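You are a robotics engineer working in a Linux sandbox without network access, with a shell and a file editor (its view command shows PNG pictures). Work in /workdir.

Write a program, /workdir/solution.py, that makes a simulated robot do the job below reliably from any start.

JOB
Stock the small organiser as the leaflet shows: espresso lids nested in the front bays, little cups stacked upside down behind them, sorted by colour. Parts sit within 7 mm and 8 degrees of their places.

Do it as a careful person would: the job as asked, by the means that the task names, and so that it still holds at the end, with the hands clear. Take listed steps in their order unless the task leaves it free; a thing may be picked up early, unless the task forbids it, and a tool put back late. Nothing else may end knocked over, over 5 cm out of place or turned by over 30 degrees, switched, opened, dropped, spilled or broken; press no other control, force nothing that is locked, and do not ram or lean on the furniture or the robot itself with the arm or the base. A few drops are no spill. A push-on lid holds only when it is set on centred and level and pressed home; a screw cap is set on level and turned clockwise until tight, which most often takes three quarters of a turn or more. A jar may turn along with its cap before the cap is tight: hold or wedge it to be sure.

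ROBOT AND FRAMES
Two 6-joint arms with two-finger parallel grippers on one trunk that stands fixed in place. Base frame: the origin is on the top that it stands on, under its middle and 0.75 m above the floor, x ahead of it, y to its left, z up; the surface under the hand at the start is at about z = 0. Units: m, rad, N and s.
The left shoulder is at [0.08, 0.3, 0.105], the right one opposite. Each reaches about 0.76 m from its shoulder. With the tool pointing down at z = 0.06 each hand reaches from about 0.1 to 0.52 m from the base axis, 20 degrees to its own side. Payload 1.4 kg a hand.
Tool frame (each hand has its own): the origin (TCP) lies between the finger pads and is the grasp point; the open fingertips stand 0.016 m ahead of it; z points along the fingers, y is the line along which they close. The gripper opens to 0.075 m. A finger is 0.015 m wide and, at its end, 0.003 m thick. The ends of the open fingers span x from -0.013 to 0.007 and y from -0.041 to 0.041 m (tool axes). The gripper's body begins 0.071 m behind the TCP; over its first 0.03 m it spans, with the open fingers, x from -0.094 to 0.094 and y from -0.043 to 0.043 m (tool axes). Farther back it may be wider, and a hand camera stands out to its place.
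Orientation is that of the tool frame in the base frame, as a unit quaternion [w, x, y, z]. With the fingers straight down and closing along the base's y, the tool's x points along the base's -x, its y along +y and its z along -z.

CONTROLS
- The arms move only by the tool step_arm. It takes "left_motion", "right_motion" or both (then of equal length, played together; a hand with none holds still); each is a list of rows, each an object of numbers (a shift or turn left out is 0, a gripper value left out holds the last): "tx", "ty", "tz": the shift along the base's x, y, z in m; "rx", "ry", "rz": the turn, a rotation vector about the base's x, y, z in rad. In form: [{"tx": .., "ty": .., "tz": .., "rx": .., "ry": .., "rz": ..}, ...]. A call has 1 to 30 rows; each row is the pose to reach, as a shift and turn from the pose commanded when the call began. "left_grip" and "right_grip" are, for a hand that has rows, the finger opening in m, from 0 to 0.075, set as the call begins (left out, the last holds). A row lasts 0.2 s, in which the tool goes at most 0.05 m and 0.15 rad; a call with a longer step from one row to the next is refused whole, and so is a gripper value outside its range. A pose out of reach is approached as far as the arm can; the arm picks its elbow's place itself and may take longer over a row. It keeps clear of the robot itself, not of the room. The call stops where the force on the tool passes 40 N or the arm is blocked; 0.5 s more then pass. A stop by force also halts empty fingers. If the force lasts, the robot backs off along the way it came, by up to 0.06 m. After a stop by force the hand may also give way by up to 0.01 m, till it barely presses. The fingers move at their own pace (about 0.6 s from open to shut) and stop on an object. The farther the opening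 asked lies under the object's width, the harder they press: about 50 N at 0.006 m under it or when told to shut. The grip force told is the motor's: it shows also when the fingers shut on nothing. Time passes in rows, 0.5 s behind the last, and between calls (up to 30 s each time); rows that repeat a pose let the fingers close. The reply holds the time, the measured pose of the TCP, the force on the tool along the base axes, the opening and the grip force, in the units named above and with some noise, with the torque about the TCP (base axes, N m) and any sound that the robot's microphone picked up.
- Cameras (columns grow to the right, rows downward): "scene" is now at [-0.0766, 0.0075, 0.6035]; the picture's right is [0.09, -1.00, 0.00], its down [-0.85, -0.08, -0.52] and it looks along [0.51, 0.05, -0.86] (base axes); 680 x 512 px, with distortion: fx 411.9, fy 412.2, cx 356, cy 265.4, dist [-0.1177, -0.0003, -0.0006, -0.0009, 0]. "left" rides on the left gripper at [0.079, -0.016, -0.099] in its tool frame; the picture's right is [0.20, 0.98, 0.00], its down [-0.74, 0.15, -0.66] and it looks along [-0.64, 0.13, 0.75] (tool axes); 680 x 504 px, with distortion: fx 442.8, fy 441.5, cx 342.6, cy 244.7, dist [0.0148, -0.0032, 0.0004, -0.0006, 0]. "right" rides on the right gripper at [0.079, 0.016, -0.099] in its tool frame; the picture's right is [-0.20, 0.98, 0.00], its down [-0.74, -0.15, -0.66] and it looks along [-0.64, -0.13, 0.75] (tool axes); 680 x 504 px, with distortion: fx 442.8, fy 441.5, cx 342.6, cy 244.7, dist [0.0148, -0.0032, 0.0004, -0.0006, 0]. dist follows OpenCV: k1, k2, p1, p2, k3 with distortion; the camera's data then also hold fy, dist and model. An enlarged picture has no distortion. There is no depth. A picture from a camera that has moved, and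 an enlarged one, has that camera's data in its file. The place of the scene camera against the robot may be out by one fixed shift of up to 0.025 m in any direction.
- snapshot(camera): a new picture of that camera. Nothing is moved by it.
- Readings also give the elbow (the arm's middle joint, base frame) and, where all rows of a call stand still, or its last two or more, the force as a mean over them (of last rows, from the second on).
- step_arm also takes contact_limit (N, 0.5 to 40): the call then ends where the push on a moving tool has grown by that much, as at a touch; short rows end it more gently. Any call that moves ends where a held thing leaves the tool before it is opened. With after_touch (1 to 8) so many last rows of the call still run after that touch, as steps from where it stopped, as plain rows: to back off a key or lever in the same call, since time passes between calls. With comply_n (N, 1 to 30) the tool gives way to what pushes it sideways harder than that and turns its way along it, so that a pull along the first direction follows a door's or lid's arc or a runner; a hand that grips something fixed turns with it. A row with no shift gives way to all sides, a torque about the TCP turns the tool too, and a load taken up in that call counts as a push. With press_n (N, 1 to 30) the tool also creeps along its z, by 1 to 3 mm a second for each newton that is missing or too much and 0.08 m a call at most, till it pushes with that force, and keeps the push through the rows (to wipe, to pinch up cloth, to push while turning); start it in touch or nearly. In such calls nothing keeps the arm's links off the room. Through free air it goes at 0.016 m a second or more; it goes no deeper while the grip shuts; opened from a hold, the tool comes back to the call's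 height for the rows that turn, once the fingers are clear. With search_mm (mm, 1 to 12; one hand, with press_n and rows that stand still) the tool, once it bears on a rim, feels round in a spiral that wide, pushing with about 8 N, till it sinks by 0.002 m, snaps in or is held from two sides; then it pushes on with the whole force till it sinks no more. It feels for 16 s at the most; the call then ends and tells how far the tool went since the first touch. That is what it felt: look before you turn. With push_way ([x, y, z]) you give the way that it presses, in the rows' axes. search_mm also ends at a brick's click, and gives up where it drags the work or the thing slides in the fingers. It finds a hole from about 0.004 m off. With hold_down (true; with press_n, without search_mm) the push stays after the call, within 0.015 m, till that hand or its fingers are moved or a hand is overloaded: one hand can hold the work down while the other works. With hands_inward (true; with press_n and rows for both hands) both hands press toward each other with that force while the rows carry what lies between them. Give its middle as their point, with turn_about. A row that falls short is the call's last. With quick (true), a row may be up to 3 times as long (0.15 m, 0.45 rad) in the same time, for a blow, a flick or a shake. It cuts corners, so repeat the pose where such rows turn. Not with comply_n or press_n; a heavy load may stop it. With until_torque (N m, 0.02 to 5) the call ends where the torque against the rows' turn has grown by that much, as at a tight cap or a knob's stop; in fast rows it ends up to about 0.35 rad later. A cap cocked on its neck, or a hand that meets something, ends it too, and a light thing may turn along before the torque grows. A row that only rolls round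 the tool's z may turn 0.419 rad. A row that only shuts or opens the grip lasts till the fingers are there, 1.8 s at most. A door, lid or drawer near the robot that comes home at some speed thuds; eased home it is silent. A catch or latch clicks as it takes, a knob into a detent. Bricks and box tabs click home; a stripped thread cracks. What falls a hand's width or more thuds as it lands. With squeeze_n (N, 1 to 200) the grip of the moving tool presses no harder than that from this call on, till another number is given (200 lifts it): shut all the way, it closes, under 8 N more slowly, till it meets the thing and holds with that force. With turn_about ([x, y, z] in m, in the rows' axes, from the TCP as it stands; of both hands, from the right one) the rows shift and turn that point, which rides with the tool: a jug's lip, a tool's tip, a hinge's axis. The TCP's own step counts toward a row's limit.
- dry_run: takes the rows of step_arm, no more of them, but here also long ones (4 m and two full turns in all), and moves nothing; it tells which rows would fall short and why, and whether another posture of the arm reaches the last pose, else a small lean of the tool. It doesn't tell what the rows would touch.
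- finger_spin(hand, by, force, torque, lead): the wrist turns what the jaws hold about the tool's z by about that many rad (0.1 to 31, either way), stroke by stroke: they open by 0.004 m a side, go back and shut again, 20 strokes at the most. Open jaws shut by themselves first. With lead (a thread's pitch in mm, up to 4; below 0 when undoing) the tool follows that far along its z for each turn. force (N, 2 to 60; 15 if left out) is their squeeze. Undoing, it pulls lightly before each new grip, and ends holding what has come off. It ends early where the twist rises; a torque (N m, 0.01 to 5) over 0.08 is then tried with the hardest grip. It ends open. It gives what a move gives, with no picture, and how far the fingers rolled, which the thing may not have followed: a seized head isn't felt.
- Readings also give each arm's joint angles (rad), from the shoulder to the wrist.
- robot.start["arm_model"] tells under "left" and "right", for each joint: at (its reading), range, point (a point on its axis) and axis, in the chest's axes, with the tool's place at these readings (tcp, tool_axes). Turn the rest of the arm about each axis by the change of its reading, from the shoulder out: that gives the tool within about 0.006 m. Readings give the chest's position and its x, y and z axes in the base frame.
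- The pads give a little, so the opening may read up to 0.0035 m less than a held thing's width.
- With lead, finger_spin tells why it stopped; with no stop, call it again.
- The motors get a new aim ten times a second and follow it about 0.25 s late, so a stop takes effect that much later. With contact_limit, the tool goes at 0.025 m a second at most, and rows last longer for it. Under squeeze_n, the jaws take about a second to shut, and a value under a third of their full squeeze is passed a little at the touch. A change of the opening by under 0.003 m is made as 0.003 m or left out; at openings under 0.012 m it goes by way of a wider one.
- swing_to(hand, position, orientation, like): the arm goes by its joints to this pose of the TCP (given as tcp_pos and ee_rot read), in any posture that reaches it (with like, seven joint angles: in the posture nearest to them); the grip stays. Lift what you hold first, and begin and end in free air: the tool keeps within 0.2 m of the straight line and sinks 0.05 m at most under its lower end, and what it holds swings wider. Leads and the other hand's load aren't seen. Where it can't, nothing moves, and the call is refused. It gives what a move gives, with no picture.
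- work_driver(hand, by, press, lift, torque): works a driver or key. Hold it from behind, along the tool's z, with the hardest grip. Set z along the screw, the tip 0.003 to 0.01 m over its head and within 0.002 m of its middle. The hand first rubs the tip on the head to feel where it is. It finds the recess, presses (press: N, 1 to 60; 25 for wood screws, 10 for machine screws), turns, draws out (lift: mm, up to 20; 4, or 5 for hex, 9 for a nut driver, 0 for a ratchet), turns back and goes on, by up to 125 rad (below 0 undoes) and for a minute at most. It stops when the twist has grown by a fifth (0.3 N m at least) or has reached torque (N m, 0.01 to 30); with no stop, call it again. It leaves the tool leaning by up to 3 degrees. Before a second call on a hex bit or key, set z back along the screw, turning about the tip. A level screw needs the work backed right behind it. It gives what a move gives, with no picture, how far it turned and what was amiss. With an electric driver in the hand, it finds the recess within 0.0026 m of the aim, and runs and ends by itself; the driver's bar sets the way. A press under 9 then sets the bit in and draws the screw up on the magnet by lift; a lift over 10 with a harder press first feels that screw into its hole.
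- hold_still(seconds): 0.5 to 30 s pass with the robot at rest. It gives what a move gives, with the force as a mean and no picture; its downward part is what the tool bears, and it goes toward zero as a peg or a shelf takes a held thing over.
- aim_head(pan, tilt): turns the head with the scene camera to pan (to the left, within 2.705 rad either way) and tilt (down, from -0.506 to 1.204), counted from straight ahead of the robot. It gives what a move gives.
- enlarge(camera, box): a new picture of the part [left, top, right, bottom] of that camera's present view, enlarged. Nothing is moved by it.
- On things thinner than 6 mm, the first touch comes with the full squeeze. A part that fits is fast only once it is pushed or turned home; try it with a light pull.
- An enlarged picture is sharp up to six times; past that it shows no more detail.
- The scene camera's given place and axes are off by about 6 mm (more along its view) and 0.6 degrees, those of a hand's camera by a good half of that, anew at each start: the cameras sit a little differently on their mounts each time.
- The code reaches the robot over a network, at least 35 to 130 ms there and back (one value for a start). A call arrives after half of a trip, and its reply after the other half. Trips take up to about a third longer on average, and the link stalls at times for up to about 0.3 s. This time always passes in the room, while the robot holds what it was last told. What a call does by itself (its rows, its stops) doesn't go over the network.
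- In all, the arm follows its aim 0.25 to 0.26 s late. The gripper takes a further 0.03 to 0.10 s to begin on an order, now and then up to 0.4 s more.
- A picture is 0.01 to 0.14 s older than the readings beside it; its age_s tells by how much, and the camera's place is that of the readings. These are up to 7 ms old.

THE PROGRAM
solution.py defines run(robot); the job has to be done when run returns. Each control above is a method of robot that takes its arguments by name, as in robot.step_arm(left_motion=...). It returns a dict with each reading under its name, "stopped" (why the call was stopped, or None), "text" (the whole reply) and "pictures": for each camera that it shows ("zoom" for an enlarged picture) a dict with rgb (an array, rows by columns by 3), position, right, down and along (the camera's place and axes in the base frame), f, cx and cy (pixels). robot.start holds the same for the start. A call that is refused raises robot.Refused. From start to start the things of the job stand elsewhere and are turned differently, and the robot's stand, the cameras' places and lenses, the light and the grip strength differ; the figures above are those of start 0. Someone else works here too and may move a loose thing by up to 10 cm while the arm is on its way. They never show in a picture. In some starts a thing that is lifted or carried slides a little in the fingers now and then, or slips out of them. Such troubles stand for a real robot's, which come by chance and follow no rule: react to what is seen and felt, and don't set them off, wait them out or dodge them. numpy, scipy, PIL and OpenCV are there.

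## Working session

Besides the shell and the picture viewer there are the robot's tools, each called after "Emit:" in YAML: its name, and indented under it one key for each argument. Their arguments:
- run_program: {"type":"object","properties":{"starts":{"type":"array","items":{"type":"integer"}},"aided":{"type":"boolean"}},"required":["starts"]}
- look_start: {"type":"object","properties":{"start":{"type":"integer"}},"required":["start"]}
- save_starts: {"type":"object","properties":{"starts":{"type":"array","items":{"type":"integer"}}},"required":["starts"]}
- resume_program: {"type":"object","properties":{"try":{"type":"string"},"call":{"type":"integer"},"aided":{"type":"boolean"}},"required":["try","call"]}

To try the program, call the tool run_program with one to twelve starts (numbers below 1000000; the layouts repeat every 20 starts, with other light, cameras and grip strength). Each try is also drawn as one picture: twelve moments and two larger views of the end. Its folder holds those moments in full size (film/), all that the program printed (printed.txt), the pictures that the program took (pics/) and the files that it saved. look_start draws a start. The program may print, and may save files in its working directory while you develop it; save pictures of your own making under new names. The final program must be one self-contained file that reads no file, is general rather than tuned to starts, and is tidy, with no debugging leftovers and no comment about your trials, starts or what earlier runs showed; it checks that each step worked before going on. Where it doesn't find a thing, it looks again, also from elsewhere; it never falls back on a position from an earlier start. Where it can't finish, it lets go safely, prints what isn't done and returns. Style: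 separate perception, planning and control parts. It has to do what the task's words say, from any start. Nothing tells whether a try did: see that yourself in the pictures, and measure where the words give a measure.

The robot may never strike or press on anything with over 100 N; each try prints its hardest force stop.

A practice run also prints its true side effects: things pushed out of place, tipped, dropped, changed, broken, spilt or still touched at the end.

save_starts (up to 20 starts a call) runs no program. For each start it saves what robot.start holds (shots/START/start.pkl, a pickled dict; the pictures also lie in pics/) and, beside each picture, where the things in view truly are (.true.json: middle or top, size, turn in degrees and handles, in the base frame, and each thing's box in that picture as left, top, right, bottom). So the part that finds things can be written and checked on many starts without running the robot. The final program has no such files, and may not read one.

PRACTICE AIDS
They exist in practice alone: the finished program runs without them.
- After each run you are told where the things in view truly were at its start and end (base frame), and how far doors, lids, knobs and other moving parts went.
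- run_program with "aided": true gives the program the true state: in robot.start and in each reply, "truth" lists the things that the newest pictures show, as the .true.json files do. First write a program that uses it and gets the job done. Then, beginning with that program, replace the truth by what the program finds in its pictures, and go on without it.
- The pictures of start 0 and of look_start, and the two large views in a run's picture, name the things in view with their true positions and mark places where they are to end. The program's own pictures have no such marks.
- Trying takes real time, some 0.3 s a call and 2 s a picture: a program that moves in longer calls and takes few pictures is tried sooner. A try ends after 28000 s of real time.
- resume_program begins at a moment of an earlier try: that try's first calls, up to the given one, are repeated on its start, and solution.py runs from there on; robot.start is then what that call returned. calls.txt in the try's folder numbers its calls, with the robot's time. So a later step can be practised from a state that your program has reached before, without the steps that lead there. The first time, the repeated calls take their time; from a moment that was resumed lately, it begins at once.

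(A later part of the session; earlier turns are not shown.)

```bash
cd /workdir; cat src/f_arm_model.py src/g_planner.py
```

```text
# =============================================================================
# Planning: the arm's kinematics, and how far its readings are out
# =============================================================================

def tool_pose(position, yaw, lean):
    """Fingers down and closing level, their tips leaning by lean toward the heading yaw."""
    return make_pose(position, turn(yaw * UP) @ turn((0, -lean, 0)) @ np.diag([-1.0, 1.0, -1.0]))


def all_moved(poses, steps):
    result = poses.copy()
    result[:, :3, 3] += steps[:, :3]
    result[:, :3, :3] = Rotation.from_rotvec(steps[:, 3:]).as_matrix() @ poses[:, :3, :3]
    return result


def all_shifted(poses, shifts):
    result = poses.copy()
    result[..., :3, 3] += shifts
    return result


def shortfall(value, wanted, unit):
    return (np.maximum(wanted - value, 0) / unit) ** 2


class ArmModel:
    """Tells joints from tool poses, and learns from pictures where the tool truly is for a reading.

    The error is taken to come from offsets and sag of the joints and from a shift of the whole arm against
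    the table as the scene camera has it. All methods take stacks of poses or joint angles.
    """
    SPREADS = np.r_[np.array([1.5, 1.5, 2, 3, 3, 3]) * DEG, np.array([3, 3, 15, 15]) * DEG,
                    np.full(3, 15 * MM), np.full(3, 0.6 * DEG)]
    SCATTER = belief(3 * MM, 0.6 * DEG)
    ELBOW = 2    # the joint that reads 0 with the arm stretched out

    def __init__(self, model, chest):
        self.used = np.flatnonzero(np.any(model["axis"], axis=1))
        self.rest, self.limits, axes, points = (np.array(model[key])[self.used]
                                                for key in ("at", "range", "axis", "point"))
        self.axes, self.points = axes / np.linalg.norm(axes, axis=1, keepdims=True), points + chest
        self.tool = make_pose(np.add(model["tcp"], chest),
                              Rotation.from_matrix(np.transpose(model["tool_axes"])).as_matrix())
        self.foot = self.points[0, :2]
        self.side = np.sign(self.foot[1])
        self.errors, self.spread = np.zeros(len(self.SPREADS)), np.diag(self.SPREADS ** 2)
        # The arm is parked out of the scene camera's sight, and comes to the work by way of its gate.
        self.gate, self.parking = (tool_pose(np.r_[self.foot, 0] + ring(0.19, 0.15, np.array([heading]))[0],
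                                             heading, 10 * DEG) for heading in self.side * np.array([-45, 70]) * DEG)

    def forget(self, share=1.0):
        """Trusts what has been learnt less by this share."""
        self.errors *= 1 - share
        self.spread += share * (np.diag(self.SPREADS ** 2) - self.spread)

    @property
    def shift(self):
        """Of the whole arm along the table."""
        return self.errors[10:12]

    def heading(self, position):
        return np.arctan2(position[..., 1] - self.foot[1], position[..., 0] - self.foot[0])

    def forward(self, joints):
        """Tool poses as they would be read, and their Jacobians."""
        poses, axes, points = np.tile(np.eye(4), (len(joints), 1, 1)), [], []
        for axis, point, angles in zip(self.axes, self.points, (joints - self.rest).T):
            axes.append(poses[:, :3, :3] @ axis)
            points.append(poses[:, :3, :3] @ point + poses[:, :3, 3])
            link = np.tile(np.eye(4), (len(joints), 1, 1))
            link[:, :3, :3] = Rotation.from_rotvec(np.outer(angles, axis)).as_matrix()
            link[:, :3, 3] = point - link[:, :3, :3] @ point
            poses = poses @ link
        poses, axes, points = poses @ self.tool, np.stack(axes, 2), np.stack(points, 2)
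        return poses, np.concatenate([np.cross(axes, poses[:, :3, 3:] - points, axis=1), axes], 1)

    def _effects(self, joints):
        """How each of the errors moves the tool."""
        poses, jacobians = self.forward(joints)
        to_weight = apply(poses, (-0.03, 0, -0.1)) - poses[:, :3, 3]
        levers = jacobians[:, 2] + np.cross(jacobians[:, 3:], to_weight[:, :, None], axis=1)[:, 2]
        whole = np.tile(np.eye(6), (len(joints), 1, 1))
        whole[:, :3, 3:] = np.cross(np.eye(3)[None], (poses[:, :3, 3] - self.points[0])[:, :, None], axis=1)
        return np.concatenate([jacobians, (jacobians * levers[:, None])[:, :, 1:5], whole], 2)

    def true_pose(self, reading, joints):
        return moved(reading, self._effects(joints[None])[0] @ self.errors)

    def doubt(self, joints):
        """The covariance of the true pose."""
        effects = self._effects(joints[None])[0]
        return effects @ self.spread @ effects.T + self.SCATTER

    def learn(self, joints, step, spread):
        """Takes in that the tool lay by step (with covariance spread) from where it was believed to be."""
        effects = self._effects(joints[None])[0]
        gain = self.spread @ effects.T @ np.linalg.inv(self.doubt(joints) + spread)
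        self.errors += gain @ step
        self.spread -= gain @ effects @ self.spread

    def solve(self, goals, margin=0.0):
        """For true tool poses: the poses to be read there, the joints, and whether the arm gets there."""
        joints = np.tile(self.rest, (len(goals), 1))
        heading = self.heading(apply(goals, (-0.044, 0, -0.165)))
        roll = wrap(np.arctan2(-goals[:, 0, 1], goals[:, 1, 1]) - heading)
        joints[:, 0], joints[:, 5] = heading * np.sign(self.axes[0, 2]), roll * np.sign(self.axes[5, 2])
        weights, readings = np.array([1, 1, 1, 0.2, 0.2, 0.2]), goals
        for count in range(13):
            joints = np.clip(joints, self.limits[:, 0] + margin, self.limits[:, 1] - margin)
            if count in (5, 9):
                readings = all_moved(goals, -self._effects(joints) @ self.errors)
            poses, jacobians = self.forward(joints)
            turns = Rotation.from_matrix(readings[:, :3, :3] @ poses[:, :3, :3].transpose(0, 2, 1)).as_rotvec()
            lacking, jacobians = np.c_[readings[:, :3, 3] - poses[:, :3, 3], turns] * weights, jacobians * weights[:, None]
            transposed = jacobians.transpose(0, 2, 1)
            steps = np.linalg.solve(transposed @ jacobians + 1e-4 * np.eye(6), transposed @ lacking[..., None])[..., 0]
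            joints = joints + steps / np.maximum(np.abs(steps).max(1, keepdims=True) / 0.5, 1)
        return readings, joints, np.linalg.norm(lacking, axis=1) < 1 * MM

    def crowding(self, readings, points):
        """How much too near these points of the tool come to the arm's own foot, the other arm's and the mast.

        Of the points for the camera, only those on the side where this hand has it count.
        """
        points = apply(readings, points[(points[:, 0] < 40 * MM) | (self.side * points[:, 1] <= 0)])
        plan, over_shoulder = points[..., :2], np.maximum(points[..., 2] - 0.14, 0)
        own = np.hypot(np.linalg.norm(plan - self.foot, axis=2), 0.6 * over_shoulder).min(1)
        other, mast = (np.linalg.norm(plan - post, axis=2).min(1) for post in (self.foot * (1, -1), 0))
        return shortfall(own, 72 * MM, 4 * MM) + shortfall(other, 155 * MM, 10 * MM) + shortfall(mast, 50 * MM, 5 * MM)

    def way(self, start, end, count):
        """True poses from start to end that turn the joints evenly and climb evenly."""
        joints = self.solve(np.array([start, end]))[1]
        joints = np.linspace(joints[0], joints[1], count)
        poses = all_moved(self.forward(joints)[0], self._effects(joints) @ self.errors)
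        poses[:, 2, 3] = np.linspace(start[2, 3], end[2, 3], count)
        poses[0], poses[-1] = start, end
        return poses


# =============================================================================
# Planning: room for the gripper, grasps and routes
# =============================================================================

OPEN = 75 * MM
YAWS = np.arange(72) * 5 * DEG
HOVER = 25 * MM
FINGERTIP = np.array([(6, 0, 16), (-6, 0, 16)]) * MM
EXTRA_LEAN = 0.12    # of the tool, as a share of the tilt of the part that it rolls upright
STANDOFF = make_pose((22 * MM, 0, -75 * MM))    # from a grasp to where the hand's camera first looks


@dataclass(frozen=True)
class Handling:
    """How a shape is held. Both shapes give, so the fingers are set to an opening and not to a force."""
    tip_height: float    # of the fingertips over the part's foot
    axis_at: float       # where the part's axis crosses the fingers, along the tool's z
    width: float         # of the part where it is held
    opened: float        # the opening with which the fingers come to it
    opened_in_bay: float
    closing: tuple       # the openings to which they then go in turn
    drop: float          # how far over its seat on another part it is let go
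    leans: dict          # of the tool, in degrees, and what speaks against each
    waist: float         # the height on its axis at which a fallen one is pinched


HANDLING = {LID: Handling(0.0, 16 * MM, 64.5 * MM, OPEN, 68.5 * MM, (62 * MM,), 1.5 * MM,
                          {-30: 3.0, -20: 2.5, -10: 2.0, 0: 1.0, 10: 0.5, 17: 0.0, 24: 0.2, 31: 1.2, 38: 2.5}, 2 * MM),
            CUP: Handling(36 * MM, 10 * MM, 50.6 * MM, 65 * MM, 62 * MM, (53.5 * MM, 48.3 * MM), 8 * MM,
                          {0: 1.0, 10: 0.4, 17: 0.0, 24: 0.2, 31: 0.8, 38: 1.5, 45: 2.5}, 43 * MM)}


def waist_of(shape, pose):
    return apply(pose, HANDLING[shape].waist * UP)


def grasp_pose(shape, yaw, lean):
    """The tool in the frame of the part that it holds."""
    tool, handling = tool_pose((0, 0, 0), yaw, lean), HANDLING[shape]
    lowest = apply(tool, FINGERTIP)[:, 2].min()
    on_axis = apply(tool, (7.5 * MM * lean if shape is LID else 0.0, 0, handling.axis_at))
    return shifted(tool, np.r_[-on_axis[:2], handling.tip_height - lowest])


GRASPS = {shape: np.array([[grasp_pose(shape, yaw, lean * DEG) for lean in handling.leans] for yaw in YAWS])
          for shape, handling in HANDLING.items()}


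def rolling(shape, in_hand, pose, grasp):
    """For a part that is held at a tilt and is to stand at pose: the tool pose that brings its rim to the table, and
    the level shift that then rolls it over its rim, turning between the fingers, till it would fall upright.

    The tool leans farther than in the grasp so as to leave the part less to turn.
    """
    tool, waist = pose @ grasp, HANDLING[shape].waist
    axis = (tool @ in_hand)[:3, 2]
    hinge = np.cross(UP, axis) / (np.linalg.norm(axis[:2]) + 1e-9)
    tilt, tipping = angle_between(UP, axis) / (1 + EXTRA_LEAN), np.arctan2(shape.radius, waist)
    tool = moved(tool, np.r_[0, 0, 0, -EXTRA_LEAN * tilt * hinge])
    outward, (now, then) = np.cross(hinge, UP), (np.cos(tipping - t + np.pi / 2) for t in (tilt, 0.4 * tipping))
    now, then = np.hypot(shape.radius, waist) * np.array([now, then])
    tool = shifted(tool, pose[:3, 3] + (shape.radius + now) * outward - waist_of(shape, tool @ in_hand))
    lowest = min(apply(tool @ in_hand, shape.hull())[:, 2].min(), apply(tool, FINGERTIP)[:, 2].min())
    return shifted(tool, (3 * MM - lowest) * UP), (0.4 * tipping < tilt < tipping + 35 * DEG) * (then - now) * outward


def gripper_points(gap):
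    """Points on the wedge-shaped fingers, the gripper's body, the wrist and the camera, in the tool frame."""
    points = []
    for z in (16, 11, 6, 0, -6, -12, -18, -24, -30, -36, -43, -49, -58, -71):
        far, pad = np.interp(z, (-49, -45, -36, 0, 16), (-97, -78, -58, -21, -6)), gap / 2 / MM
        outer = pad + min(2.6 + 0.29 * (16 - z), 24)
        points += itertools.product(np.linspace(far, 7, 2 + int(-far / 22)), (-outer, -pad, pad, outer), (z,))
    points += itertools.product(np.linspace(-94, 7, 6), np.linspace(-43, 43, 5), (-71, -100))
    points += [(x, y, z) for x, z in ((94, -97), (102, -120), (62, -116), (30, -110)) for y in (-34, 0, 34)]
    points += [p for r, z in ((32, -130), (50, -165), (60, -200))
               for p in ring(r, z, np.arange(8) * np.pi / 4) + (-44, 0, 0)]
    return np.array(points) * MM


class Room:
    """Tells how far points are from what stands on the table."""
    LAYER, LAYERS = 0.01, 30
    POST_RADIUS = 0.045

    def __init__(self, table, posts):
        self.table, self.posts = table, posts
        floor = np.dstack([GRID, np.zeros(GRID.shape[:2])])
        heights = np.where(table.clutter >= TALLEST, self.LAYER * self.LAYERS, table.clutter)
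        heights[self._to_organiser(floor) < 25 * MM] = 0
        if table.fixtures[BIG_ORGANISER] is not None:
            heights[BIG_ORGANISER.distance(apply(inverse(table.fixtures[BIG_ORGANISER]), floor)) < 60 * MM] = 0
        for part in table.loose + table.fallen:
            heights[np.linalg.norm(GRID - part.place[:2], axis=2) < part.shape.radius + 8 * MM] = 0
        self.field = np.ones((self.LAYERS, *heights.shape))
        for layer in range(1, self.LAYERS):
            taken = heights >= (layer - 0.5) * self.LAYER
            across = cv2.distanceTransform(np.uint8(~taken), cv2.DIST_L2, 5)
            across -= cv2.distanceTransform(np.uint8(taken), cv2.DIST_L2, 5)
            self.field[layer] = np.minimum(across * GRID_PITCH, np.maximum(self.field[layer - 1], 0) + self.LAYER)
        self.field[0] = self.field[1]

    def _to_organiser(self, points, bay=None):
        """The organiser counts as solid but for the given bay."""
        local = apply(inverse(self.table.organiser), points)
        if bay is None:
            return ORGANISER.distance(local)
        return np.maximum(ORGANISER.distance(local), (BAY_HALF_SIZE - np.abs(local - bay.floor)[..., :2]).min(-1))

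    def to_known(self, points, without=(), bay=None):
        """The least distance of each set of points from known things, but for some parts and the hollow of a bay."""
        distances = [self._to_organiser(points, bay)]
        distances += [np.linalg.norm(points[..., :2] - post, axis=-1) - self.POST_RADIUS for post in self.posts]
        box = points.min((0, 1)), points.max((0, 1))
        for shape, pose in self.table.things(without):
            if shape not in HANDLING or np.linalg.norm(np.clip(pose[:3, 3], *box) - pose[:3, 3]) < 0.1:
                distances.append(shape.distance(apply(inverse(pose), points)))
        return np.min(distances, axis=(0, -1))

    def to_clutter(self, points):
        """The same for unknown things; less than 0 inside them."""
        cells = np.concatenate([points[..., 2:] / self.LAYER, (points[..., :2] - GRID_ORIGIN) / GRID_PITCH], -1)
        return ndimage.map_coordinates(self.field, np.moveaxis(cells, -1, 0), order=1, mode="nearest").min(-1)


@dataclass
class Site:
    """The pose of a part where it is taken or set down."""
    pose: np.ndarray
    bay: Bay = None
    hover: float = HOVER    # from this far above, the hand goes straight down
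    clear: float = HOVER    # this far above, a held part passes over everything near
    middle: np.ndarray = None    # of the organiser

    def opening(self, shape):
        """Of the fingers, as they come to a part here or leave it."""
        return HANDLING[shape].opened if self.bay is None else HANDLING[shape].opened_in_bay

    def look_from(self, tools):
        """For tool poses at the site, those from which the hand's camera looks at it first."""
        if self.bay is None:
            return tools @ STANDOFF
        back = np.cross(UP, tools[..., :3, 1])
        beyond = np.maximum(back @ (self.middle - self.pose[:3, 3]), 0)
        return all_shifted(tools, back * (beyond[..., None] + 30 * MM) + self.clear * UP)


@dataclass
class Move:
    hand: str
    part: Part
    grasp: np.ndarray    # the tool in the part's frame
    target: Site         # None where that is settled once the part is in the hand
    cost: float


class Planner:
    """Chooses the next move. A part that no one grasp brings into its bay turned right is set down between two."""
    REGRASP_COST = 3.0

    def __init__(self, table, models, failures):
        self.table, self.models, self.failures = table, models, failures
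        feet = [model.foot + model.shift for model in models.values()]
        self.room = Room(table, [*feet, np.mean(feet, axis=0) - (0.06, 0)])

    def site_at(self, pose):
        bay = self.table.bay_at(pose[:3, 3])
        if bay is None:
            return Site(pose)
        walls = ORGANISER.height if bay.floor[0] > 0 else ORGANISER.cross_height
        tops = [part.place[2] + part.shape.height for part in self.table.stocked[bay]]
        others = [part.place[2] + part.shape.height for part in self.table.in_bays() if part.shape is bay.shape]
        hover = max(max([walls, *tops]) + 7 * MM, pose[2, 3] + HOVER)
        clear = max([hover, *others]) + 15 * MM
        return Site(pose, bay, hover - pose[2, 3], clear - pose[2, 3], self.table.organiser[:3, 3])

    def site_of(self, part):
        return self.site_at(make_pose(waist_of(part.shape, part.pose) - 8 * MM * UP) if part.fallen else part.pose)

    def _costs(self, shape, site, part=None, every=1):
        """What speaks against each grasp at this site: hands x yaws x leans, infinite where it can't be done.

        Where only every so many yaws are worked out, those between count as their worse neighbour.
        """
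        tools = site.pose @ GRASPS[shape][::every].reshape(-1, 4, 4)
        costs = np.zeros(len(tools))
        if site.bay is not None:
            # Leaning far over, or facing the robot, the hand's camera would see too little of the organiser.
            costs += shortfall(-tools[:, 2, 2], np.cos(25 * DEG), 0.03)
            costs[tools[:, :3, 1] @ self.table.organiser[:3, 1] < -0.2] = np.inf
        costs = self._with_access(costs, shape, site, tools, [part, *self.table.in_bays([site.bay])], [site.bay])
        costs = costs.reshape(len(HANDS), len(YAWS) // every, -1) + list(HANDLING[shape].leans.values())
        costs = np.repeat(costs, every, axis=1)
        return np.maximum(costs, np.roll(costs, 1 - every, axis=1))

    def _with_access(self, costs, shape, site, tools, without, bays):
        """For each hand, the costs plus those of getting to these tool poses. Each finger may enter one of the bays."""
        looks, points = site.look_from(tools), gripper_points(site.opening(shape))
        low, high = apply(tools, points), apply(looks, points)
        room = np.min([np.max([self.room.to_known(low[:, side * points[:, 1] >= 0], without, bay) for bay in bays], 0)
                       for side in (-1, 1)], 0)
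        costs = costs + shortfall(room, 12 * MM, 6 * MM if site.bay else 4 * MM) + shortfall(room, 3 * MM, 1.5 * MM)
        costs += shortfall(self.room.to_known(high, without, site.bay), 15 * MM, 6 * MM)
        costs += sum(shortfall(self.room.to_clutter(p), 18 * MM, 8 * MM) for p in (low, high))
        costs[room < -2 * MM] = np.inf
        poses = np.array([tools, looks, all_shifted(tools, site.clear * UP)])
        costs = np.array([costs + self._strain(self.models[hand], poses, points, np.isfinite(costs)) for hand in HANDS])
        for hand, failed in self.failures:
            shift = np.linalg.norm(tools[:, :3, 3] - failed[:3, 3], axis=1)
            angle = np.linalg.norm(tools[:, :3, :3] - failed[:3, :3], axis=(1, 2)) / np.sqrt(2)
            costs[HANDS.index(hand)] += 4 * np.exp(-(shift / 0.03) ** 2 - (angle / (20 * DEG)) ** 2)
        return costs

    @staticmethod
    def _strain(model, poses, points, wanted):
        """How far the wrist is twisted, and how near the arm comes to the robot and to the ends of its reach.

        poses holds three for each grasp: at the site, where the camera looks first, and clear above the site.
        """
        strain, poses = np.full(len(wanted), np.inf), poses[:, wanted]
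        if wanted.any() and np.linalg.norm(poses[0, 0, :2, 3] - model.foot) < 0.7:
            poses[2] = all_shifted(poses[2], ring(12 * MM, 0, model.heading(poses[2, :, :3, 3])))
            readings, joints, reached = model.solve(poses.reshape(-1, 4, 4), margin=0.06)
            spare = np.minimum(joints - model.limits[:, 0], model.limits[:, 1] - joints)
            costs = shortfall(spare, 0.25, 0.2).sum(1) + shortfall(joints[:, model.ELBOW], 0.8, 0.12)
            costs += 0.3 * ((joints - model.rest)[:, 4:] ** 2).sum(1) + model.crowding(readings, points)
            costs += shortfall(0.42, np.linalg.norm(readings[:, :2, 3] - model.foot, axis=1), 0.08)
            strain[wanted] = np.where(reached, costs, np.inf).reshape(3, -1).max(0)
        return strain

    def _stages(self, shape, roomy=False):
        """Free places on the table, well apart, where a part could be set down: their poses and grasp costs."""
        places = flat_shifts(np.arange(0.13, 0.36, 0.02), np.arange(-0.3, 0.31, 0.02))
        points = places[:, None] + np.vstack([ring(r, 10 * MM, np.arange(12) * np.pi / 6) for r in (0, 33 * MM)])
        room = np.minimum(self.room.to_known(points), self.room.to_clutter(points))
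        spots = []
        for index in np.argsort(-np.minimum(room, 50 * MM) + 0.05 * np.abs(places[:, 1])):
            if room[index] > 15 * MM and all(np.linalg.norm(places[index] - places[spot]) > 0.065 for spot in spots):
                spots.append(index)
        cramped = roomy * shortfall(room, 45 * MM, 10 * MM)
        return [(make_pose(places[spot]), self._costs(shape, Site(make_pose(places[spot])), every=3) + cramped[spot])
                for spot in spots[:7]]

    def next_move(self, bay, held=None):
        """The cheapest move toward one more part in the bay, or None. held is the move whose part is in the hand."""
        seat, shape, in_the_way = self.table.next_aim(bay), bay.shape, self.table.loose_in(bay)
        if held is None:
            tidying = self._best(self._taking_up(part) for part in self.table.fallen)
            if tidying is not None:
                return tidying
            parts = bay.own(in_the_way or self.table.loose)
            picks = {part: self._costs(shape, self.site_of(part), part) for part in parts}
        elif in_the_way or held.part.fallen or not bay.own([held.part]):
            return self.setting_down(held)
        else:
            picks = {held.part: self._only(held)}
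        puts = self._costs(shape, self.site_at(seat))
        turned = np.roll(puts, -round(shape.period / YAWS[1]), axis=1)
        moves = [self._cheapest(part, costs + put, self.site_at(spun(seat, angle)))
                 for part, costs in picks.items() for put, angle in ((puts, 0.0), (turned, shape.period))]
        puts, stages = np.minimum(puts, turned), []
        for part, costs in sorted(picks.items(), key=lambda item: item[1].min()):
            if costs.min() + puts.min() + self.REGRASP_COST < min(move.cost for move in moves):
                stages = stages or self._stages(shape)
                on_the_spot = [(part.pose, costs)] if held is None and not self.table.bay_at(part.place) else []
                moves += [self._by_way_of(part, costs, stage, puts) for stage in stages + on_the_spot]
        return self._best(moves)

    def setting_down(self, held):
        """The cheapest move that just frees the hand, or None."""
        stages = self._stages(held.part.shape, roomy=held.part.fallen)
        return self._best(self._by_way_of(held.part, self._only(held), stage) for stage in stages)

    def _taking_up(self, part):
        """The cheapest grasp from any side of a fallen part after which it can be rolled upright on a stage."""
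        shape, site, handling = part.shape, self.site_of(part), HANDLING[part.shape]
        yaws, leans = (grid.ravel() for grid in np.meshgrid(YAWS[::2], wrap(YAWS)))
        pinch = make_pose((0, 0, -10 * MM))
        tools = part.pose @ np.array([tool_pose(handling.waist * UP, *angles) @ pinch for angles in zip(yaws, leans)])
        # What the part lies on is no higher than its lowest point.
        points = gripper_points(site.opening(shape))
        heights = apply(tools, points)[..., 2] - 0.05 * (FINGERTIP[0, 2] - points[:, 2])
        lifts = np.maximum(apply(part.pose, shape.hull())[:, 2].min() - heights.min(1), 0)
        usable = (lifts < 7 * MM) & (np.abs(tools[:, 2, 1]) < 0.45) & (tools[:, 2, 2] < -0.55)
        tools, leans, lifts = all_shifted(tools, np.outer(lifts, UP))[usable], leans[usable], lifts[usable]
        to_roll = np.abs(wrap(leans[:, None] - np.array(list(handling.leans)) * DEG))
        uphill = to_roll.min(1) / (1 + EXTRA_LEAN) - np.arctan2(shape.radius, handling.waist)
        costs = (to_roll.min(1) / (60 * DEG)) ** 2 + np.maximum(uphill, 0) / (4 * DEG)
        costs += (lifts / (4 * MM)) ** 2 + (tools[:, 2, 1] / 0.2) ** 2 + tools[:, 2, 0] ** 2
        costs = self._with_access(costs, shape, site, tools, [part], LEAFLET)
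        onward = [there.min(1)[:, to_roll.argmin(1)] for _, there in self._stages(shape, roomy=True)]
        costs += np.min(onward, axis=0, initial=np.inf)
        hand, index = np.unravel_index(np.argmin(costs), costs.shape)
        return Move(HANDS[hand], part, inverse(part.pose) @ tools[index], None, costs.min())

    @staticmethod
    def _best(moves):
        return min((move for move in moves if np.isfinite(move.cost)), key=lambda move: move.cost, default=None)

    @staticmethod
    def _only(held):
        """Costs that allow no grasp but the one that is most like that in use, above all in its line of closing."""
        apart = ((GRASPS[held.part.shape] - held.grasp)[..., :3, :3] ** 2 * (1, 10, 1)).sum((2, 3))
        return np.where((np.array(HANDS) == held.hand)[:, None, None] & (apart == apart.min()), 0.0, np.inf)

    @staticmethod
    def _cheapest(part, costs, target):
        hand, yaw, lean = np.unravel_index(np.argmin(costs), costs.shape)
        return Move(HANDS[hand], part, GRASPS[part.shape][yaw, lean], target, costs.min())

    def _by_way_of(self, part, picks, stage, puts=None):
        """The first of two moves, with the part set down on the stage at the turn that suits both best."""
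        pose, there = stage
        there = np.array([np.roll(there, -index, axis=1) for index in range(len(YAWS))])
        onward = np.zeros(len(YAWS)) if puts is None else (there + puts).min((1, 2, 3))
        onward = ndimage.maximum_filter1d(onward, 3, mode="wrap") + self.REGRASP_COST
        best = np.argmin((there + picks).min((1, 2, 3)) + onward)
        return self._cheapest(part, there[best] + picks + onward[best], Site(spun(pose, YAWS[best])))

    def route(self, hand, start, end, points):
        """Tool poses from start to end, as straight and as low as leaves room round these points of the tool."""
        model, routes = self.models[hand], []
        bow = np.outer(np.sin(np.linspace(0, np.pi, 16)), (1, 0, 0))
        for height in np.arange(min(start[2, 3], end[2, 3]), max(start[2, 3], end[2, 3], 0.2) + 0.01, 0.015):
            straight = model.way(self._raised(model, start, height), self._raised(model, end, height), len(bow))
            straight[:, :3, 3] = np.linspace(straight[0, :3, 3], straight[-1, :3, 3], len(bow))
            for bulge in (0.0, 0.04, 0.08):
                way = all_shifted(straight, bulge * bow)
                swept, crowding = apply(way, points), model.crowding(model.solve(way)[0], points).sum()
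                cost = shortfall(self.room.to_known(swept), 20 * MM, 8 * MM).sum() + crowding
                cost += shortfall(self.room.to_clutter(swept), 20 * MM, 20 * MM).sum() + (height + bulge) / 0.03
                routes.append((cost, [*way, end]))
                if crowding == 0:
                    break
        return min(routes, key=lambda route: route[0])[1]

    @staticmethod
    def _raised(model, pose, height):
        """The pose lifted to this height, and drawn back toward the arm's gate as far as the arm needs for that."""
        if height <= pose[2, 3]:
            return pose
        back = np.outer(np.linspace(0, 0.3, 7), (model.gate[:3, 3] - pose[:3, 3]) * (1, 1, 0))
        poses = all_shifted(np.tile(pose, (len(back), 1, 1)), back + (height - pose[2, 3]) * UP)
        reached = model.solve(poses, margin=0.03)[2]
        return poses[np.argmax(reached)] if reached.any() else pose
```

```bash
cd /workdir; cat src/h_control.py src/i_job.py
```

```text
# =============================================================================
# Control: one arm with its gripper and camera
# =============================================================================

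ROW_KEYS = ("tx", "ty", "tz", "rx", "ry", "rz")


class Trouble(Exception):
    """A step did not work out; the table has to be looked at afresh."""


class Arm:
    def __init__(self, robot, name):
        self.robot, self.name, self.state = robot, name, robot.start
        self.model = ArmModel(robot.start["arm_model"][name], robot.start["chest position"])
        self.mount = inverse(self.reading) @ View(robot.start["pictures"][name]).pose
        self.mount_measured = False
        self.measure_mount(robot.start["pictures"][name])

    @property
    def reading(self):
        w, x, y, z = self.state[f"{self.name}_ee_rot"]
        return make_pose(self.state[f"{self.name}_tcp_pos"], Rotation.from_quat([x, y, z, w]).as_matrix())

    @property
    def joints(self):
        return np.array(self.state[f"{self.name}_joint angles"])[self.model.used]

    @property
    def pose(self):
        """Where the tool is believed to be truly."""
        return self.model.true_pose(self.reading, self.joints)

    @property
    def gap(self):
        return self.state[f"{self.name}_finger_gap"]

    @property
    def feels_part(self):
        return self.state[f"{self.name}_grip_force"] > 0.35

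    def step(self, steps, grip=None, **options):
        """Plays rows of shifts and turns from the pose last commanded; tells whether they all ran."""
        options[f"{self.name}_motion"] = [dict(zip(ROW_KEYS, map(float, step))) for step in steps]
        if grip is not None:
            options[f"{self.name}_grip"] = float(grip)
        try:
            self.state = self.robot.step_arm(**options)
        except self.robot.Refused as refusal:
            raise Trouble(f"the {self.name} arm refused a move: {refusal}")
        stop = self.state["stopped"]
        if stop or "out of reach" in self.state["text"]: log('STOP', stop=stop, arm=self)  #DEV
        # A part that gives in the grip may be told as gone while the fingers still bear on it.
        if stop and not ("left the tool" in stop and (self.feels_part or not np.any(steps))):
            raise Trouble(f"the {self.name} arm stopped: {stop}")
        return not stop and "out of reach" not in self.state["text"]

    def grip(self, opening):
        if not self.step([np.zeros(6)], opening):
            self.step([np.zeros(6)])

    def follow(self, goals, pace=0.03, grip=None):
        """Moves through these true poses, pace metres a row. A goal that is just out of reach is passed by."""
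        goals = list(self.model.solve(np.array(goals))[0])
        for _ in range(4):
            if self._play(goals, pace, grip):
                return
            apart = [np.linalg.norm(difference(goal, self.reading) * (1, 1, 1, 0.1, 0.1, 0.1)) for goal in goals]
            goals = goals[min(int(np.argmin(apart)) + 1, len(goals) - 1):]
            if apart[-1] < 6 * MM:
                return
        raise Trouble(f"the {self.name} arm does not get to where it should")

    def _play(self, readings, pace, grip):
        corners = [self.reading, *readings]
        steps = np.array([difference(b, a) for a, b in zip(corners, corners[1:])])
        lengths = np.maximum(np.linalg.norm(steps[:, :3], axis=1) / pace, np.linalg.norm(steps[:, 3:], axis=1) / 0.14)
        marks = np.r_[0, np.cumsum(lengths + 1e-9)]
        places = np.interp(np.linspace(0, marks[-1], int(marks[-1]) + 2), marks, np.arange(len(marks)))
        legs = np.minimum(places.astype(int), len(steps) - 1)
        rows = [moved(corners[leg], (place - leg) * steps[leg]) for leg, place in zip(legs, places)]
        return all(self.step([difference(row, rows[first]) for row in rows[first + 1:first + 21]], grip)
                   for first in range(0, len(rows) - 1, 20))

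    def near(self, goal, within):
        step = difference(goal, self.pose)
        return np.linalg.norm(step[:3]) < within and np.linalg.norm(step[3:]) < 0.6 * DEG * within / MM

    def settle(self, goal, within=2 * MM):
        """Works off what the soft joints leave of the way to goal."""
        for _ in range(2):
            if self.near(goal, within):
                return
            self.follow([goal])
        if not self.near(goal, within + 6 * MM):
            raise Trouble(f"the {self.name} arm does not get to where it should")

    def descend(self, goal):
        """Goes down to goal ever more slowly, so that each leg works off the lag of the one before."""
        for above, pace in ((40 * MM, 0.015), (20 * MM, 0.012), (8 * MM, 0.008), (0.0, 0.004)):
            stage = shifted(goal, above * UP)
            if self.pose[2, 3] > stage[2, 3] + 0.35 * above:
                self.follow([stage], pace)
                log('down', err=difference(goal, self.pose), arm=self)  #DEV
                lacking = stage[:3, 3] - self.pose[:3, 3]
                if np.linalg.norm(np.minimum(lacking, (np.inf, np.inf, 0))) > 8 * MM:
                    raise Trouble(f"something is in the {self.name} hand's way")
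        if self.pose[2, 3] > goal[2, 3] + 2 * MM:
            self.follow([goal])
            log('down+', err=difference(goal, self.pose), arm=self)  #DEV

    def drag(self, shift):
        """Bears down lightly with what is held, and draws the tool along the table by most of this shift."""
        goal, shares = self.reading[:3, 3] + shift, np.clip(np.linspace(-0.4, 1, 15), 0, 1)
        for _ in range(4):
            rest = (goal - self.reading[:3, 3]) * (1, 1, 0)
            if rest @ shift <= 0.25 * shift @ shift:
                return
            self.step(np.outer(shares, np.r_[rest, 0, 0, 0]), press_n=4, push_way=[0, 0, -1])
            log('drag', arm=self, rest=(goal - self.reading[:3, 3]) / MM, F=self.state[self.name + '_force'])  #DEV

    def view(self):
        """A picture of the hand's camera from where it is now, with the fingers masked."""
        picture = self.robot.snapshot(camera=self.name)["pictures"][self.name]
        if not self.mount_measured:
            self.measure_mount(picture)
        view = View(picture, self.pose @ self.mount)
        for hull in FingersShape(self.gap).hulls():
            view.cover(apply(self.pose, hull))
        return view

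    def measure_mount(self, picture):
        """Measures the camera's true place on the gripper from how it sees the fingers, if it can make them out."""
        fit = search_outline(View(picture, self.mount), FingersShape(self.gap), np.eye(4),
                             belief(6 * MM, 0.3 * DEG), 20 * MM, 16 * MM, tries=8)
        log('mount', fit=fit, err=difference(fit.pose, np.eye(4)))  #DEV
        if fit.support > 0.55:
            self.mount, self.mount_measured = inverse(fit.pose) @ self.mount, True

    def locate(self, view, shape, pose, lately=None):
        """Finds a thing that stands near pose, and learns from that where the tool is.

        Returns the thing's pose as the tool now has it, or None; lately is what the look just before returned.
        The view's pose is brought up to date.
        """
        tool, carry = self.pose, np.eye(6)
        carry[:3, 3:] = np.cross(np.eye(3), pose[:3, 3] - tool[:3, 3]).T
        if lately is None:
            doubt = carry @ self.model.doubt(self.joints) @ carry.T
            reach = min(5 * MM + 2.5 * np.sqrt(np.diag(doubt)[:3].max()), 0.06)
            turns = np.outer((0, -4, 4) if shape is ORGANISER else 0, UP) * DEG
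            spread = 2 * doubt + belief(reach / 2, 0.0, yaw=3 * DEG, height=0.0)
            fit = search_outline(view, shape, pose, spread, reach, min(reach / 2, 0.016), turns)
        else:
            fit = search_outline(view, shape, lately, belief(3 * MM, 0.7 * DEG), 4 * MM, tries=2)
        log('locate', fit=fit, err=difference(fit.pose, pose if lately is None else lately), again=lately is not None)  #DEV
        if lately is not None and (fit.seen < 0.1 or fit.seen < 0.2 and 0.33 < fit.support < 0.45):
            return lately
        if fit.support < (0.45 if shape is ORGANISER else 0.37) or fit.seen < 0.1:
            self.model.forget(0.05)
            return None
        in_tool = inverse(tool) @ fit.pose
        noise = belief(2 * MM, 0.1 * DEG, yaw=0.5 * DEG if shape is ORGANISER else 1.0, height=0.5 * MM)
        back = np.linalg.inv(carry)
        self.model.learn(self.joints, back @ difference(pose, fit.pose), back @ (4 * fit.spread + noise) @ back.T)
        view.pose = self.pose @ self.mount
        return self.pose @ in_tool

    def squeezed(self, part, in_hand):
        """How the grip puts the part out of shape, as a pose that isn't rigid."""
        closing, squeeze = in_hand[1, :3], min(self.gap / HANDLING[part.shape].width, 1.0)
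        return make_pose(rotation=np.eye(3) + (squeeze - 1) * np.outer(closing, closing))

    def held_turn(self, view, part, in_hand):
        """How far the held part's mark lies from where in_hand has it, or None if it isn't seen near there."""
        if part.fallen:
            return None
        angle = mark_turn(view, part.shape, self.pose @ in_hand @ self.squeezed(part, in_hand), part.colour)
        return angle if angle is not None and abs(angle) < 40 * DEG else None

    def see_held(self, view, part, in_hand):
        """The part's pose in the tool, looked for near in_hand; None if it can't be made out."""
        shape = SqueezedShape(part.shape, self.squeezed(part, in_hand)[:3, :3])
        expected = self.pose @ in_hand
        fits = fits_near(view, shape, expected, belief(4 * MM, 3 * DEG), 8 * MM)
        poses = [inverse(self.pose) @ fit.pose for fit in fits]
        turns = [self.held_turn(view, part, pose) for pose in poses]
        # An outline may also lie well on other edges of the part, but then its mark is not found.
        scores = [fit.support + 0.2 * (angle is not None) - np.linalg.norm((pose - in_hand)[:3, 3]) / 0.1
                  for fit, pose, angle in zip(fits, poses, turns)]
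        best = int(np.argmax(scores))
        log('held' if scores[best] > 0.5 else 'held?', fit=fits[best], err=difference(self.pose @ spun(poses[best], turns[best] or 0.0), expected), arm=self, mark=turns[best])  #DEV
        return spun(poses[best], turns[best] or 0.0) if scores[best] > 0.5 else None


# =============================================================================
# The job
# =============================================================================

class Job:
    """Moves one part at a time, and looks over the table with both arms at rest before each move."""
    PATIENCE = 7      # steps in a row that may fail
    MOST_STEPS = 70
    DEMANDS = (0.8, 0.9, 1.0, 1.0, 1.0, np.inf)    # on a part in its bay, by how often it has been found wanting

    def __init__(self, robot):
        self.robot, self.table = robot, Table()
        self.surveyor = Surveyor(robot, self.table)
        self.arms = {hand: Arm(robot, hand) for hand in HANDS}
        self.planner = None
        self.uncalibrated = list(self.arms.values())
        self.away = None       # the arm that isn't at rest
        self.way_out = None    # the height to which it must rise before it may go sideways
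        self.held = None       # the move whose part is in the hand
        self.in_hand = None    # that part's pose in the tool
        self.aim = None        # the hand and the tool pose that are being tried
        self.failures = []     # those that did not work
        self.faults = dict.fromkeys(LEAFLET, 0)

    def run(self):
        for arm in self.arms.values():
            self.withdraw(arm)
        failed = 0
        for _ in range(self.MOST_STEPS):
            try:
                self.survey()
                if not self.next_step():
                    break
                failed = 0
            except Trouble as trouble:
                print(f"Trying again, because {trouble}.")
                self.failures += [self.aim] if self.aim else []
                failed += 1
            self.aim = None
            self.go_to_rest()
            if failed >= self.PATIENCE:
                break
        self.free_hand()
        self.report()

    def next_step(self):
        """Returns whether there was anything left to do."""
        bay = next((bay for bay in LEAFLET if self.table.lacking(bay)), None)
        if bay is None:
            return False
        if self.uncalibrated:
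            self.calibrate(self.uncalibrated[0])
            return True
        move = self.planner.next_move(bay, self.held)
        if move is None:
            raise Trouble(f"none of the {bay} can be found or reached")
        log('MOVE', move=move)  #DEV
        if self.held is None:
            self.pick(move)
            if move.part.fallen or self.table.bay_at(move.part.place):
                return True    # what it lay on has to be looked at first
        if move.target.bay is None:
            self.set_down(move)
        else:
            self.stock(move)
        return True

    def free_hand(self):
        """Sets down whatever is still held."""
        for _ in range(3):
            move = self.held and self.planner.setting_down(self.held)
            if move is None:
                return
            try:
                self.set_down(move)
            except Trouble as trouble:
                print(f"Setting down again, because {trouble}.")
                self.failures.append(self.aim)
            self.go_to_rest()

    def report(self):
        for bay in LEAFLET:
            placed = sum(part.deviation(self.table.organiser @ bay.seat(level)) < 1
                         for level, part in enumerate(self.table.stocked[bay]))
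            if placed < bay.count:
                print(f"Not done: {bay.count - placed} of the {bay} not in place.")

    def survey(self):
        self.table.carried = [self.held.part] if self.held else []
        if not self.surveyor.survey():
            raise Trouble("the organiser is not to be seen")
        for bay in LEAFLET:
            for part in bay.own(self.table.loose_in(bay)):
                self.judge(bay, part)
        self.planner = Planner(self.table, {hand: arm.model for hand, arm in self.arms.items()}, self.failures)
        log('survey', table=self.table)  #DEV

    def judge(self, bay, part):
        """Counts a part that lies in its bay as stocked if it sits well. Otherwise it will be taken up again."""
        log('judge', dev=round(part.deviation(self.table.next_seat(bay)), 2))  #DEV
        if part.deviation(self.table.next_seat(bay)) < self.DEMANDS[self.faults[bay]]:
            self.table.loose.remove(part)
            self.table.stocked[bay].append(part)
            self.faults[bay] = 0
        else:
            print(f"The {part} does not sit well.")
            self.faults[bay] += 1

    # ---- Getting about

    @staticmethod
    def withdraw(arm):
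        """Takes an arm from where it starts out of the scene camera's sight."""
        model = arm.model
        arm.follow([*model.way(arm.pose, model.gate, 8), *model.way(model.gate, model.parking, 12)], grip=OPEN)

    def route(self, arm, start, end):
        points = gripper_points(arm.gap)
        if self.held:
            points = np.vstack([points, apply(self.in_hand, self.held.part.shape.hull())])
        return self.planner.route(arm.name, start, end, points)

    def travel(self, arm, goal):
        lead = [arm.pose] if self.away is arm else arm.model.way(arm.pose, arm.model.gate, 12)
        self.away = arm
        arm.follow([*lead, *self.route(arm, lead[-1], goal)])
        arm.settle(goal, 10 * MM)

    def rise(self, arm):
        if self.way_out is not None:
            arm.follow([shifted(arm.pose, (self.way_out - arm.pose[2, 3]) * UP)], pace=0.01)
            self.way_out = None

    def go_to_rest(self):
        for _ in range(3):
            arm = self.away
            if arm is None:
                return
            try:
                self.rise(arm)
                if self.held:
                    self.check_hold(arm)
                gate = arm.model.gate
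                arm.follow([*self.route(arm, arm.pose, gate), *arm.model.way(gate, arm.model.parking, 12)],
                           grip=None if self.held else OPEN)
                self.away = None
            except Trouble as trouble:
                print(f"Drawing back again, because {trouble}.")

    # ---- Looking with a hand's camera

    def calibrate(self, arm):
        """Learns how far the arm's readings are out, by looking at the organiser from two sides."""
        organiser, side = self.table.organiser, arm.model.side
        arm.model.forget()
        for (x, y, z), yaw, lean in (((-0.10, 0.07, 0.125), -20, 15), ((-0.06, 0.12, 0.135), -75, 20)):
            self.travel(arm, organiser @ tool_pose((x, side * y, z), side * yaw * DEG, lean * DEG))
            self.sight_organiser(arm, arm.view())
        self.go_to_rest()
        self.survey()
        if np.linalg.norm(difference(self.table.organiser, organiser) * (1, 1, 1, 0.1, 0.1, 0.1)) > 4 * MM:
            raise Trouble("the organiser has been moved")
        self.uncalibrated.remove(arm)

    def sight_organiser(self, arm, view, lately=None):
        for part in self.table.in_bays():
            if part.shape is CUP:
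                view.cover(apply(part.pose, CUP.hull()), 8)
        found = arm.locate(view, ORGANISER, self.table.organiser, lately)
        if found is None:
            raise Trouble("the organiser is not where it was")
        return upright(found[:3, 3], yaw_of(found))

    def sight_fallen(self, arm, part, lately=None):
        view, spread = arm.view(), belief(6 * MM, 4 * DEG)
        starts = [shifted(part.pose, s * part.doubt) for s in (-1, 0, 1)] if lately is None else [lately]
        scored = [(fit.merit - np.linalg.norm((fit.pose - start)[:3, 3]) / 0.1, fit)
                  for start in starts for fit in fits_near(view, part.shape, start, spread, 14 * MM)]
        fit = max(scored, key=lambda item: item[0])[1]
        log('sight', fit=fit, err=difference(fit.pose, part.pose if lately is None else lately))  #DEV
        if fit.support > 0.45 and fit.seen > 0.2:
            return shifted(part.pose, waist_of(part.shape, fit.pose) - waist_of(part.shape, part.pose))
        if lately is None:
            raise Trouble(f"the {part} is not there")
        return lately

    def sight_part(self, arm, part, lately=None):
        if part.fallen:
            return self.sight_fallen(arm, part, lately)
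        view = arm.view()
        for hull in self.table.hulls_before(part, view.eye):
            view.cover(hull, 6)
        shape = part.shape if self.table.bay_at(part.place) is None else CrownShape(part.shape)
        found = arm.locate(view, shape, part.pose, lately)
        if found is None:
            raise Trouble(f"the {part} is not there")
        angle = mark_turn(view, part.shape, found, part.colour)
        log('mark', mark=angle)  #DEV
        if angle is not None:
            part.pose = spun(part.pose, yaw_of(inverse(part.pose) @ found) + angle)
            if abs(angle) > 12 * DEG:
                raise Trouble(f"the {part} is turned otherwise than it seemed")
        return make_pose(found[:3, 3], part.pose[:3, :3])

    def check_hold(self, arm):
        """Makes sure that the part is in the hand and notes how it sits; returns the view past it."""
        view, part = arm.view(), self.held.part
        seen = arm.see_held(view, part, self.in_hand)
        # A cup gives so much that the fingers may not feel it.
        if not arm.feels_part and (seen is None or part.shape is LID):
            self.held = None
            raise Trouble(f"the {part.colour} {part.shape.name} is not in the hand")
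        if seen is not None:
            self.in_hand = seen
        if np.linalg.norm(turn_vector((self.in_hand @ self.held.grasp)[:3, :3])) > 9 * DEG:
            self.held.grasp, self.aim = inverse(self.in_hand), None
            raise Trouble(f"the {part.colour} {part.shape.name} has slid in the fingers")
        view.cover(apply(arm.pose @ self.in_hand, part.shape.hull()))
        return view

    def has_turned(self, arm):
        """Whether the held part is seen to have turned in the fingers since it was last checked."""
        angle = arm.held_turn(arm.view(), self.held.part, self.in_hand)
        log('turned', mark=angle, arm=arm)  #DEV
        return angle is not None and abs(angle) > 4.5 * DEG

    # ---- Handling a part

    def come_over(self, arm, site, tool, grip=None):
        """From where the camera looked at the site, to just over this tool pose in it."""
        hover = shifted(tool, site.hover * UP)
        if site.bay is None:
            arm.follow([hover], grip=grip)
        else:
            arm.follow([shifted(tool, site.clear * UP), hover], 0.015, grip)
        arm.settle(hover)
        self.way_out = hover[2, 3]

    def pick(self, move):
        arm, part, site = self.arms[move.hand], move.part, self.planner.site_of(move.part)
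        self.aim = move.hand, part.pose @ move.grasp
        self.travel(arm, site.look_from(part.pose @ move.grasp))
        pose = self.sight_part(arm, part)
        self.come_over(arm, site, pose @ move.grasp, site.opening(part.shape))
        pose = self.sight_part(arm, part, pose)
        on_stack = not part.fallen and site.bay is not None and len(self.table.stocked[site.bay]) > 0
        arm.descend(shifted(pose @ move.grasp, on_stack * 1.5 * MM * UP))
        if part.shape is LID and not on_stack and not part.fallen:
            arm.step([(0, 0, -2 * MM, 0, 0, 0)])
        for opening in HANDLING[part.shape].closing:
            arm.grip(opening)
        log('grip', err=difference(pose @ move.grasp, arm.pose), arm=arm)  #DEV
        (self.table.fallen if part.fallen else self.table.loose).remove(part)
        self.held, self.in_hand = move, inverse(arm.pose) @ pose
        self.rise(arm)
        self.check_hold(arm)

    def tool_for(self, pose):
        return pose @ inverse(self.in_hand)

    def let_go(self, arm, site):
        part = self.held.part
        arm.grip(site.opening(part.shape))
        log('open', arm=arm)  #DEV
        self.held = None
        if not part.fallen:    # one that had fallen is found anew, with its colour and its mark
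            self.table.loose.append(Part(part.shape, part.colour, site.pose))
        self.rise(arm)

    def way_down(self, move):
        """The tool pose with the held part just over the table, and the shift that then rolls the part upright."""
        if move.part.fallen:
            return rolling(move.part.shape, self.in_hand, move.target.pose, move.grasp)
        return shifted(self.tool_for(move.target.pose), 1.5 * MM * UP), np.zeros(3)

    def set_down(self, move):
        arm, site = self.arms[move.hand], move.target
        self.aim = move.hand, site.pose @ move.grasp
        self.travel(arm, shifted(self.way_down(move)[0], site.hover * UP))
        self.check_hold(arm)
        self.way_out = arm.pose[2, 3]
        tool, shift = self.way_down(move)
        arm.descend(tool)
        arm.drag(shift)
        self.let_go(arm, site)

    def stock(self, move):
        arm, site, bay = self.arms[move.hand], move.target, move.target.bay
        drop = HANDLING[bay.shape].drop if self.table.stocked[bay] else 2.5 * MM
        seat = inverse(self.table.organiser) @ site.pose
        self.aim = move.hand, site.pose @ move.grasp
        self.travel(arm, site.look_from(self.tool_for(site.pose)))
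        organiser = self.sight_organiser(arm, self.check_hold(arm))
        for _ in range(3):
            self.rise(arm)
            self.come_over(arm, site, self.tool_for(organiser @ seat))
            organiser = self.sight_organiser(arm, self.check_hold(arm), organiser)
            tool = self.tool_for(organiser @ seat)
            arm.descend(shifted(tool, drop * UP))
            if not self.has_turned(arm):
                break
        self.let_go(arm, site)
        arm.follow([shifted(tool, site.clear * UP)], grip=OPEN)


def run(robot):
    Job(robot).run()
```

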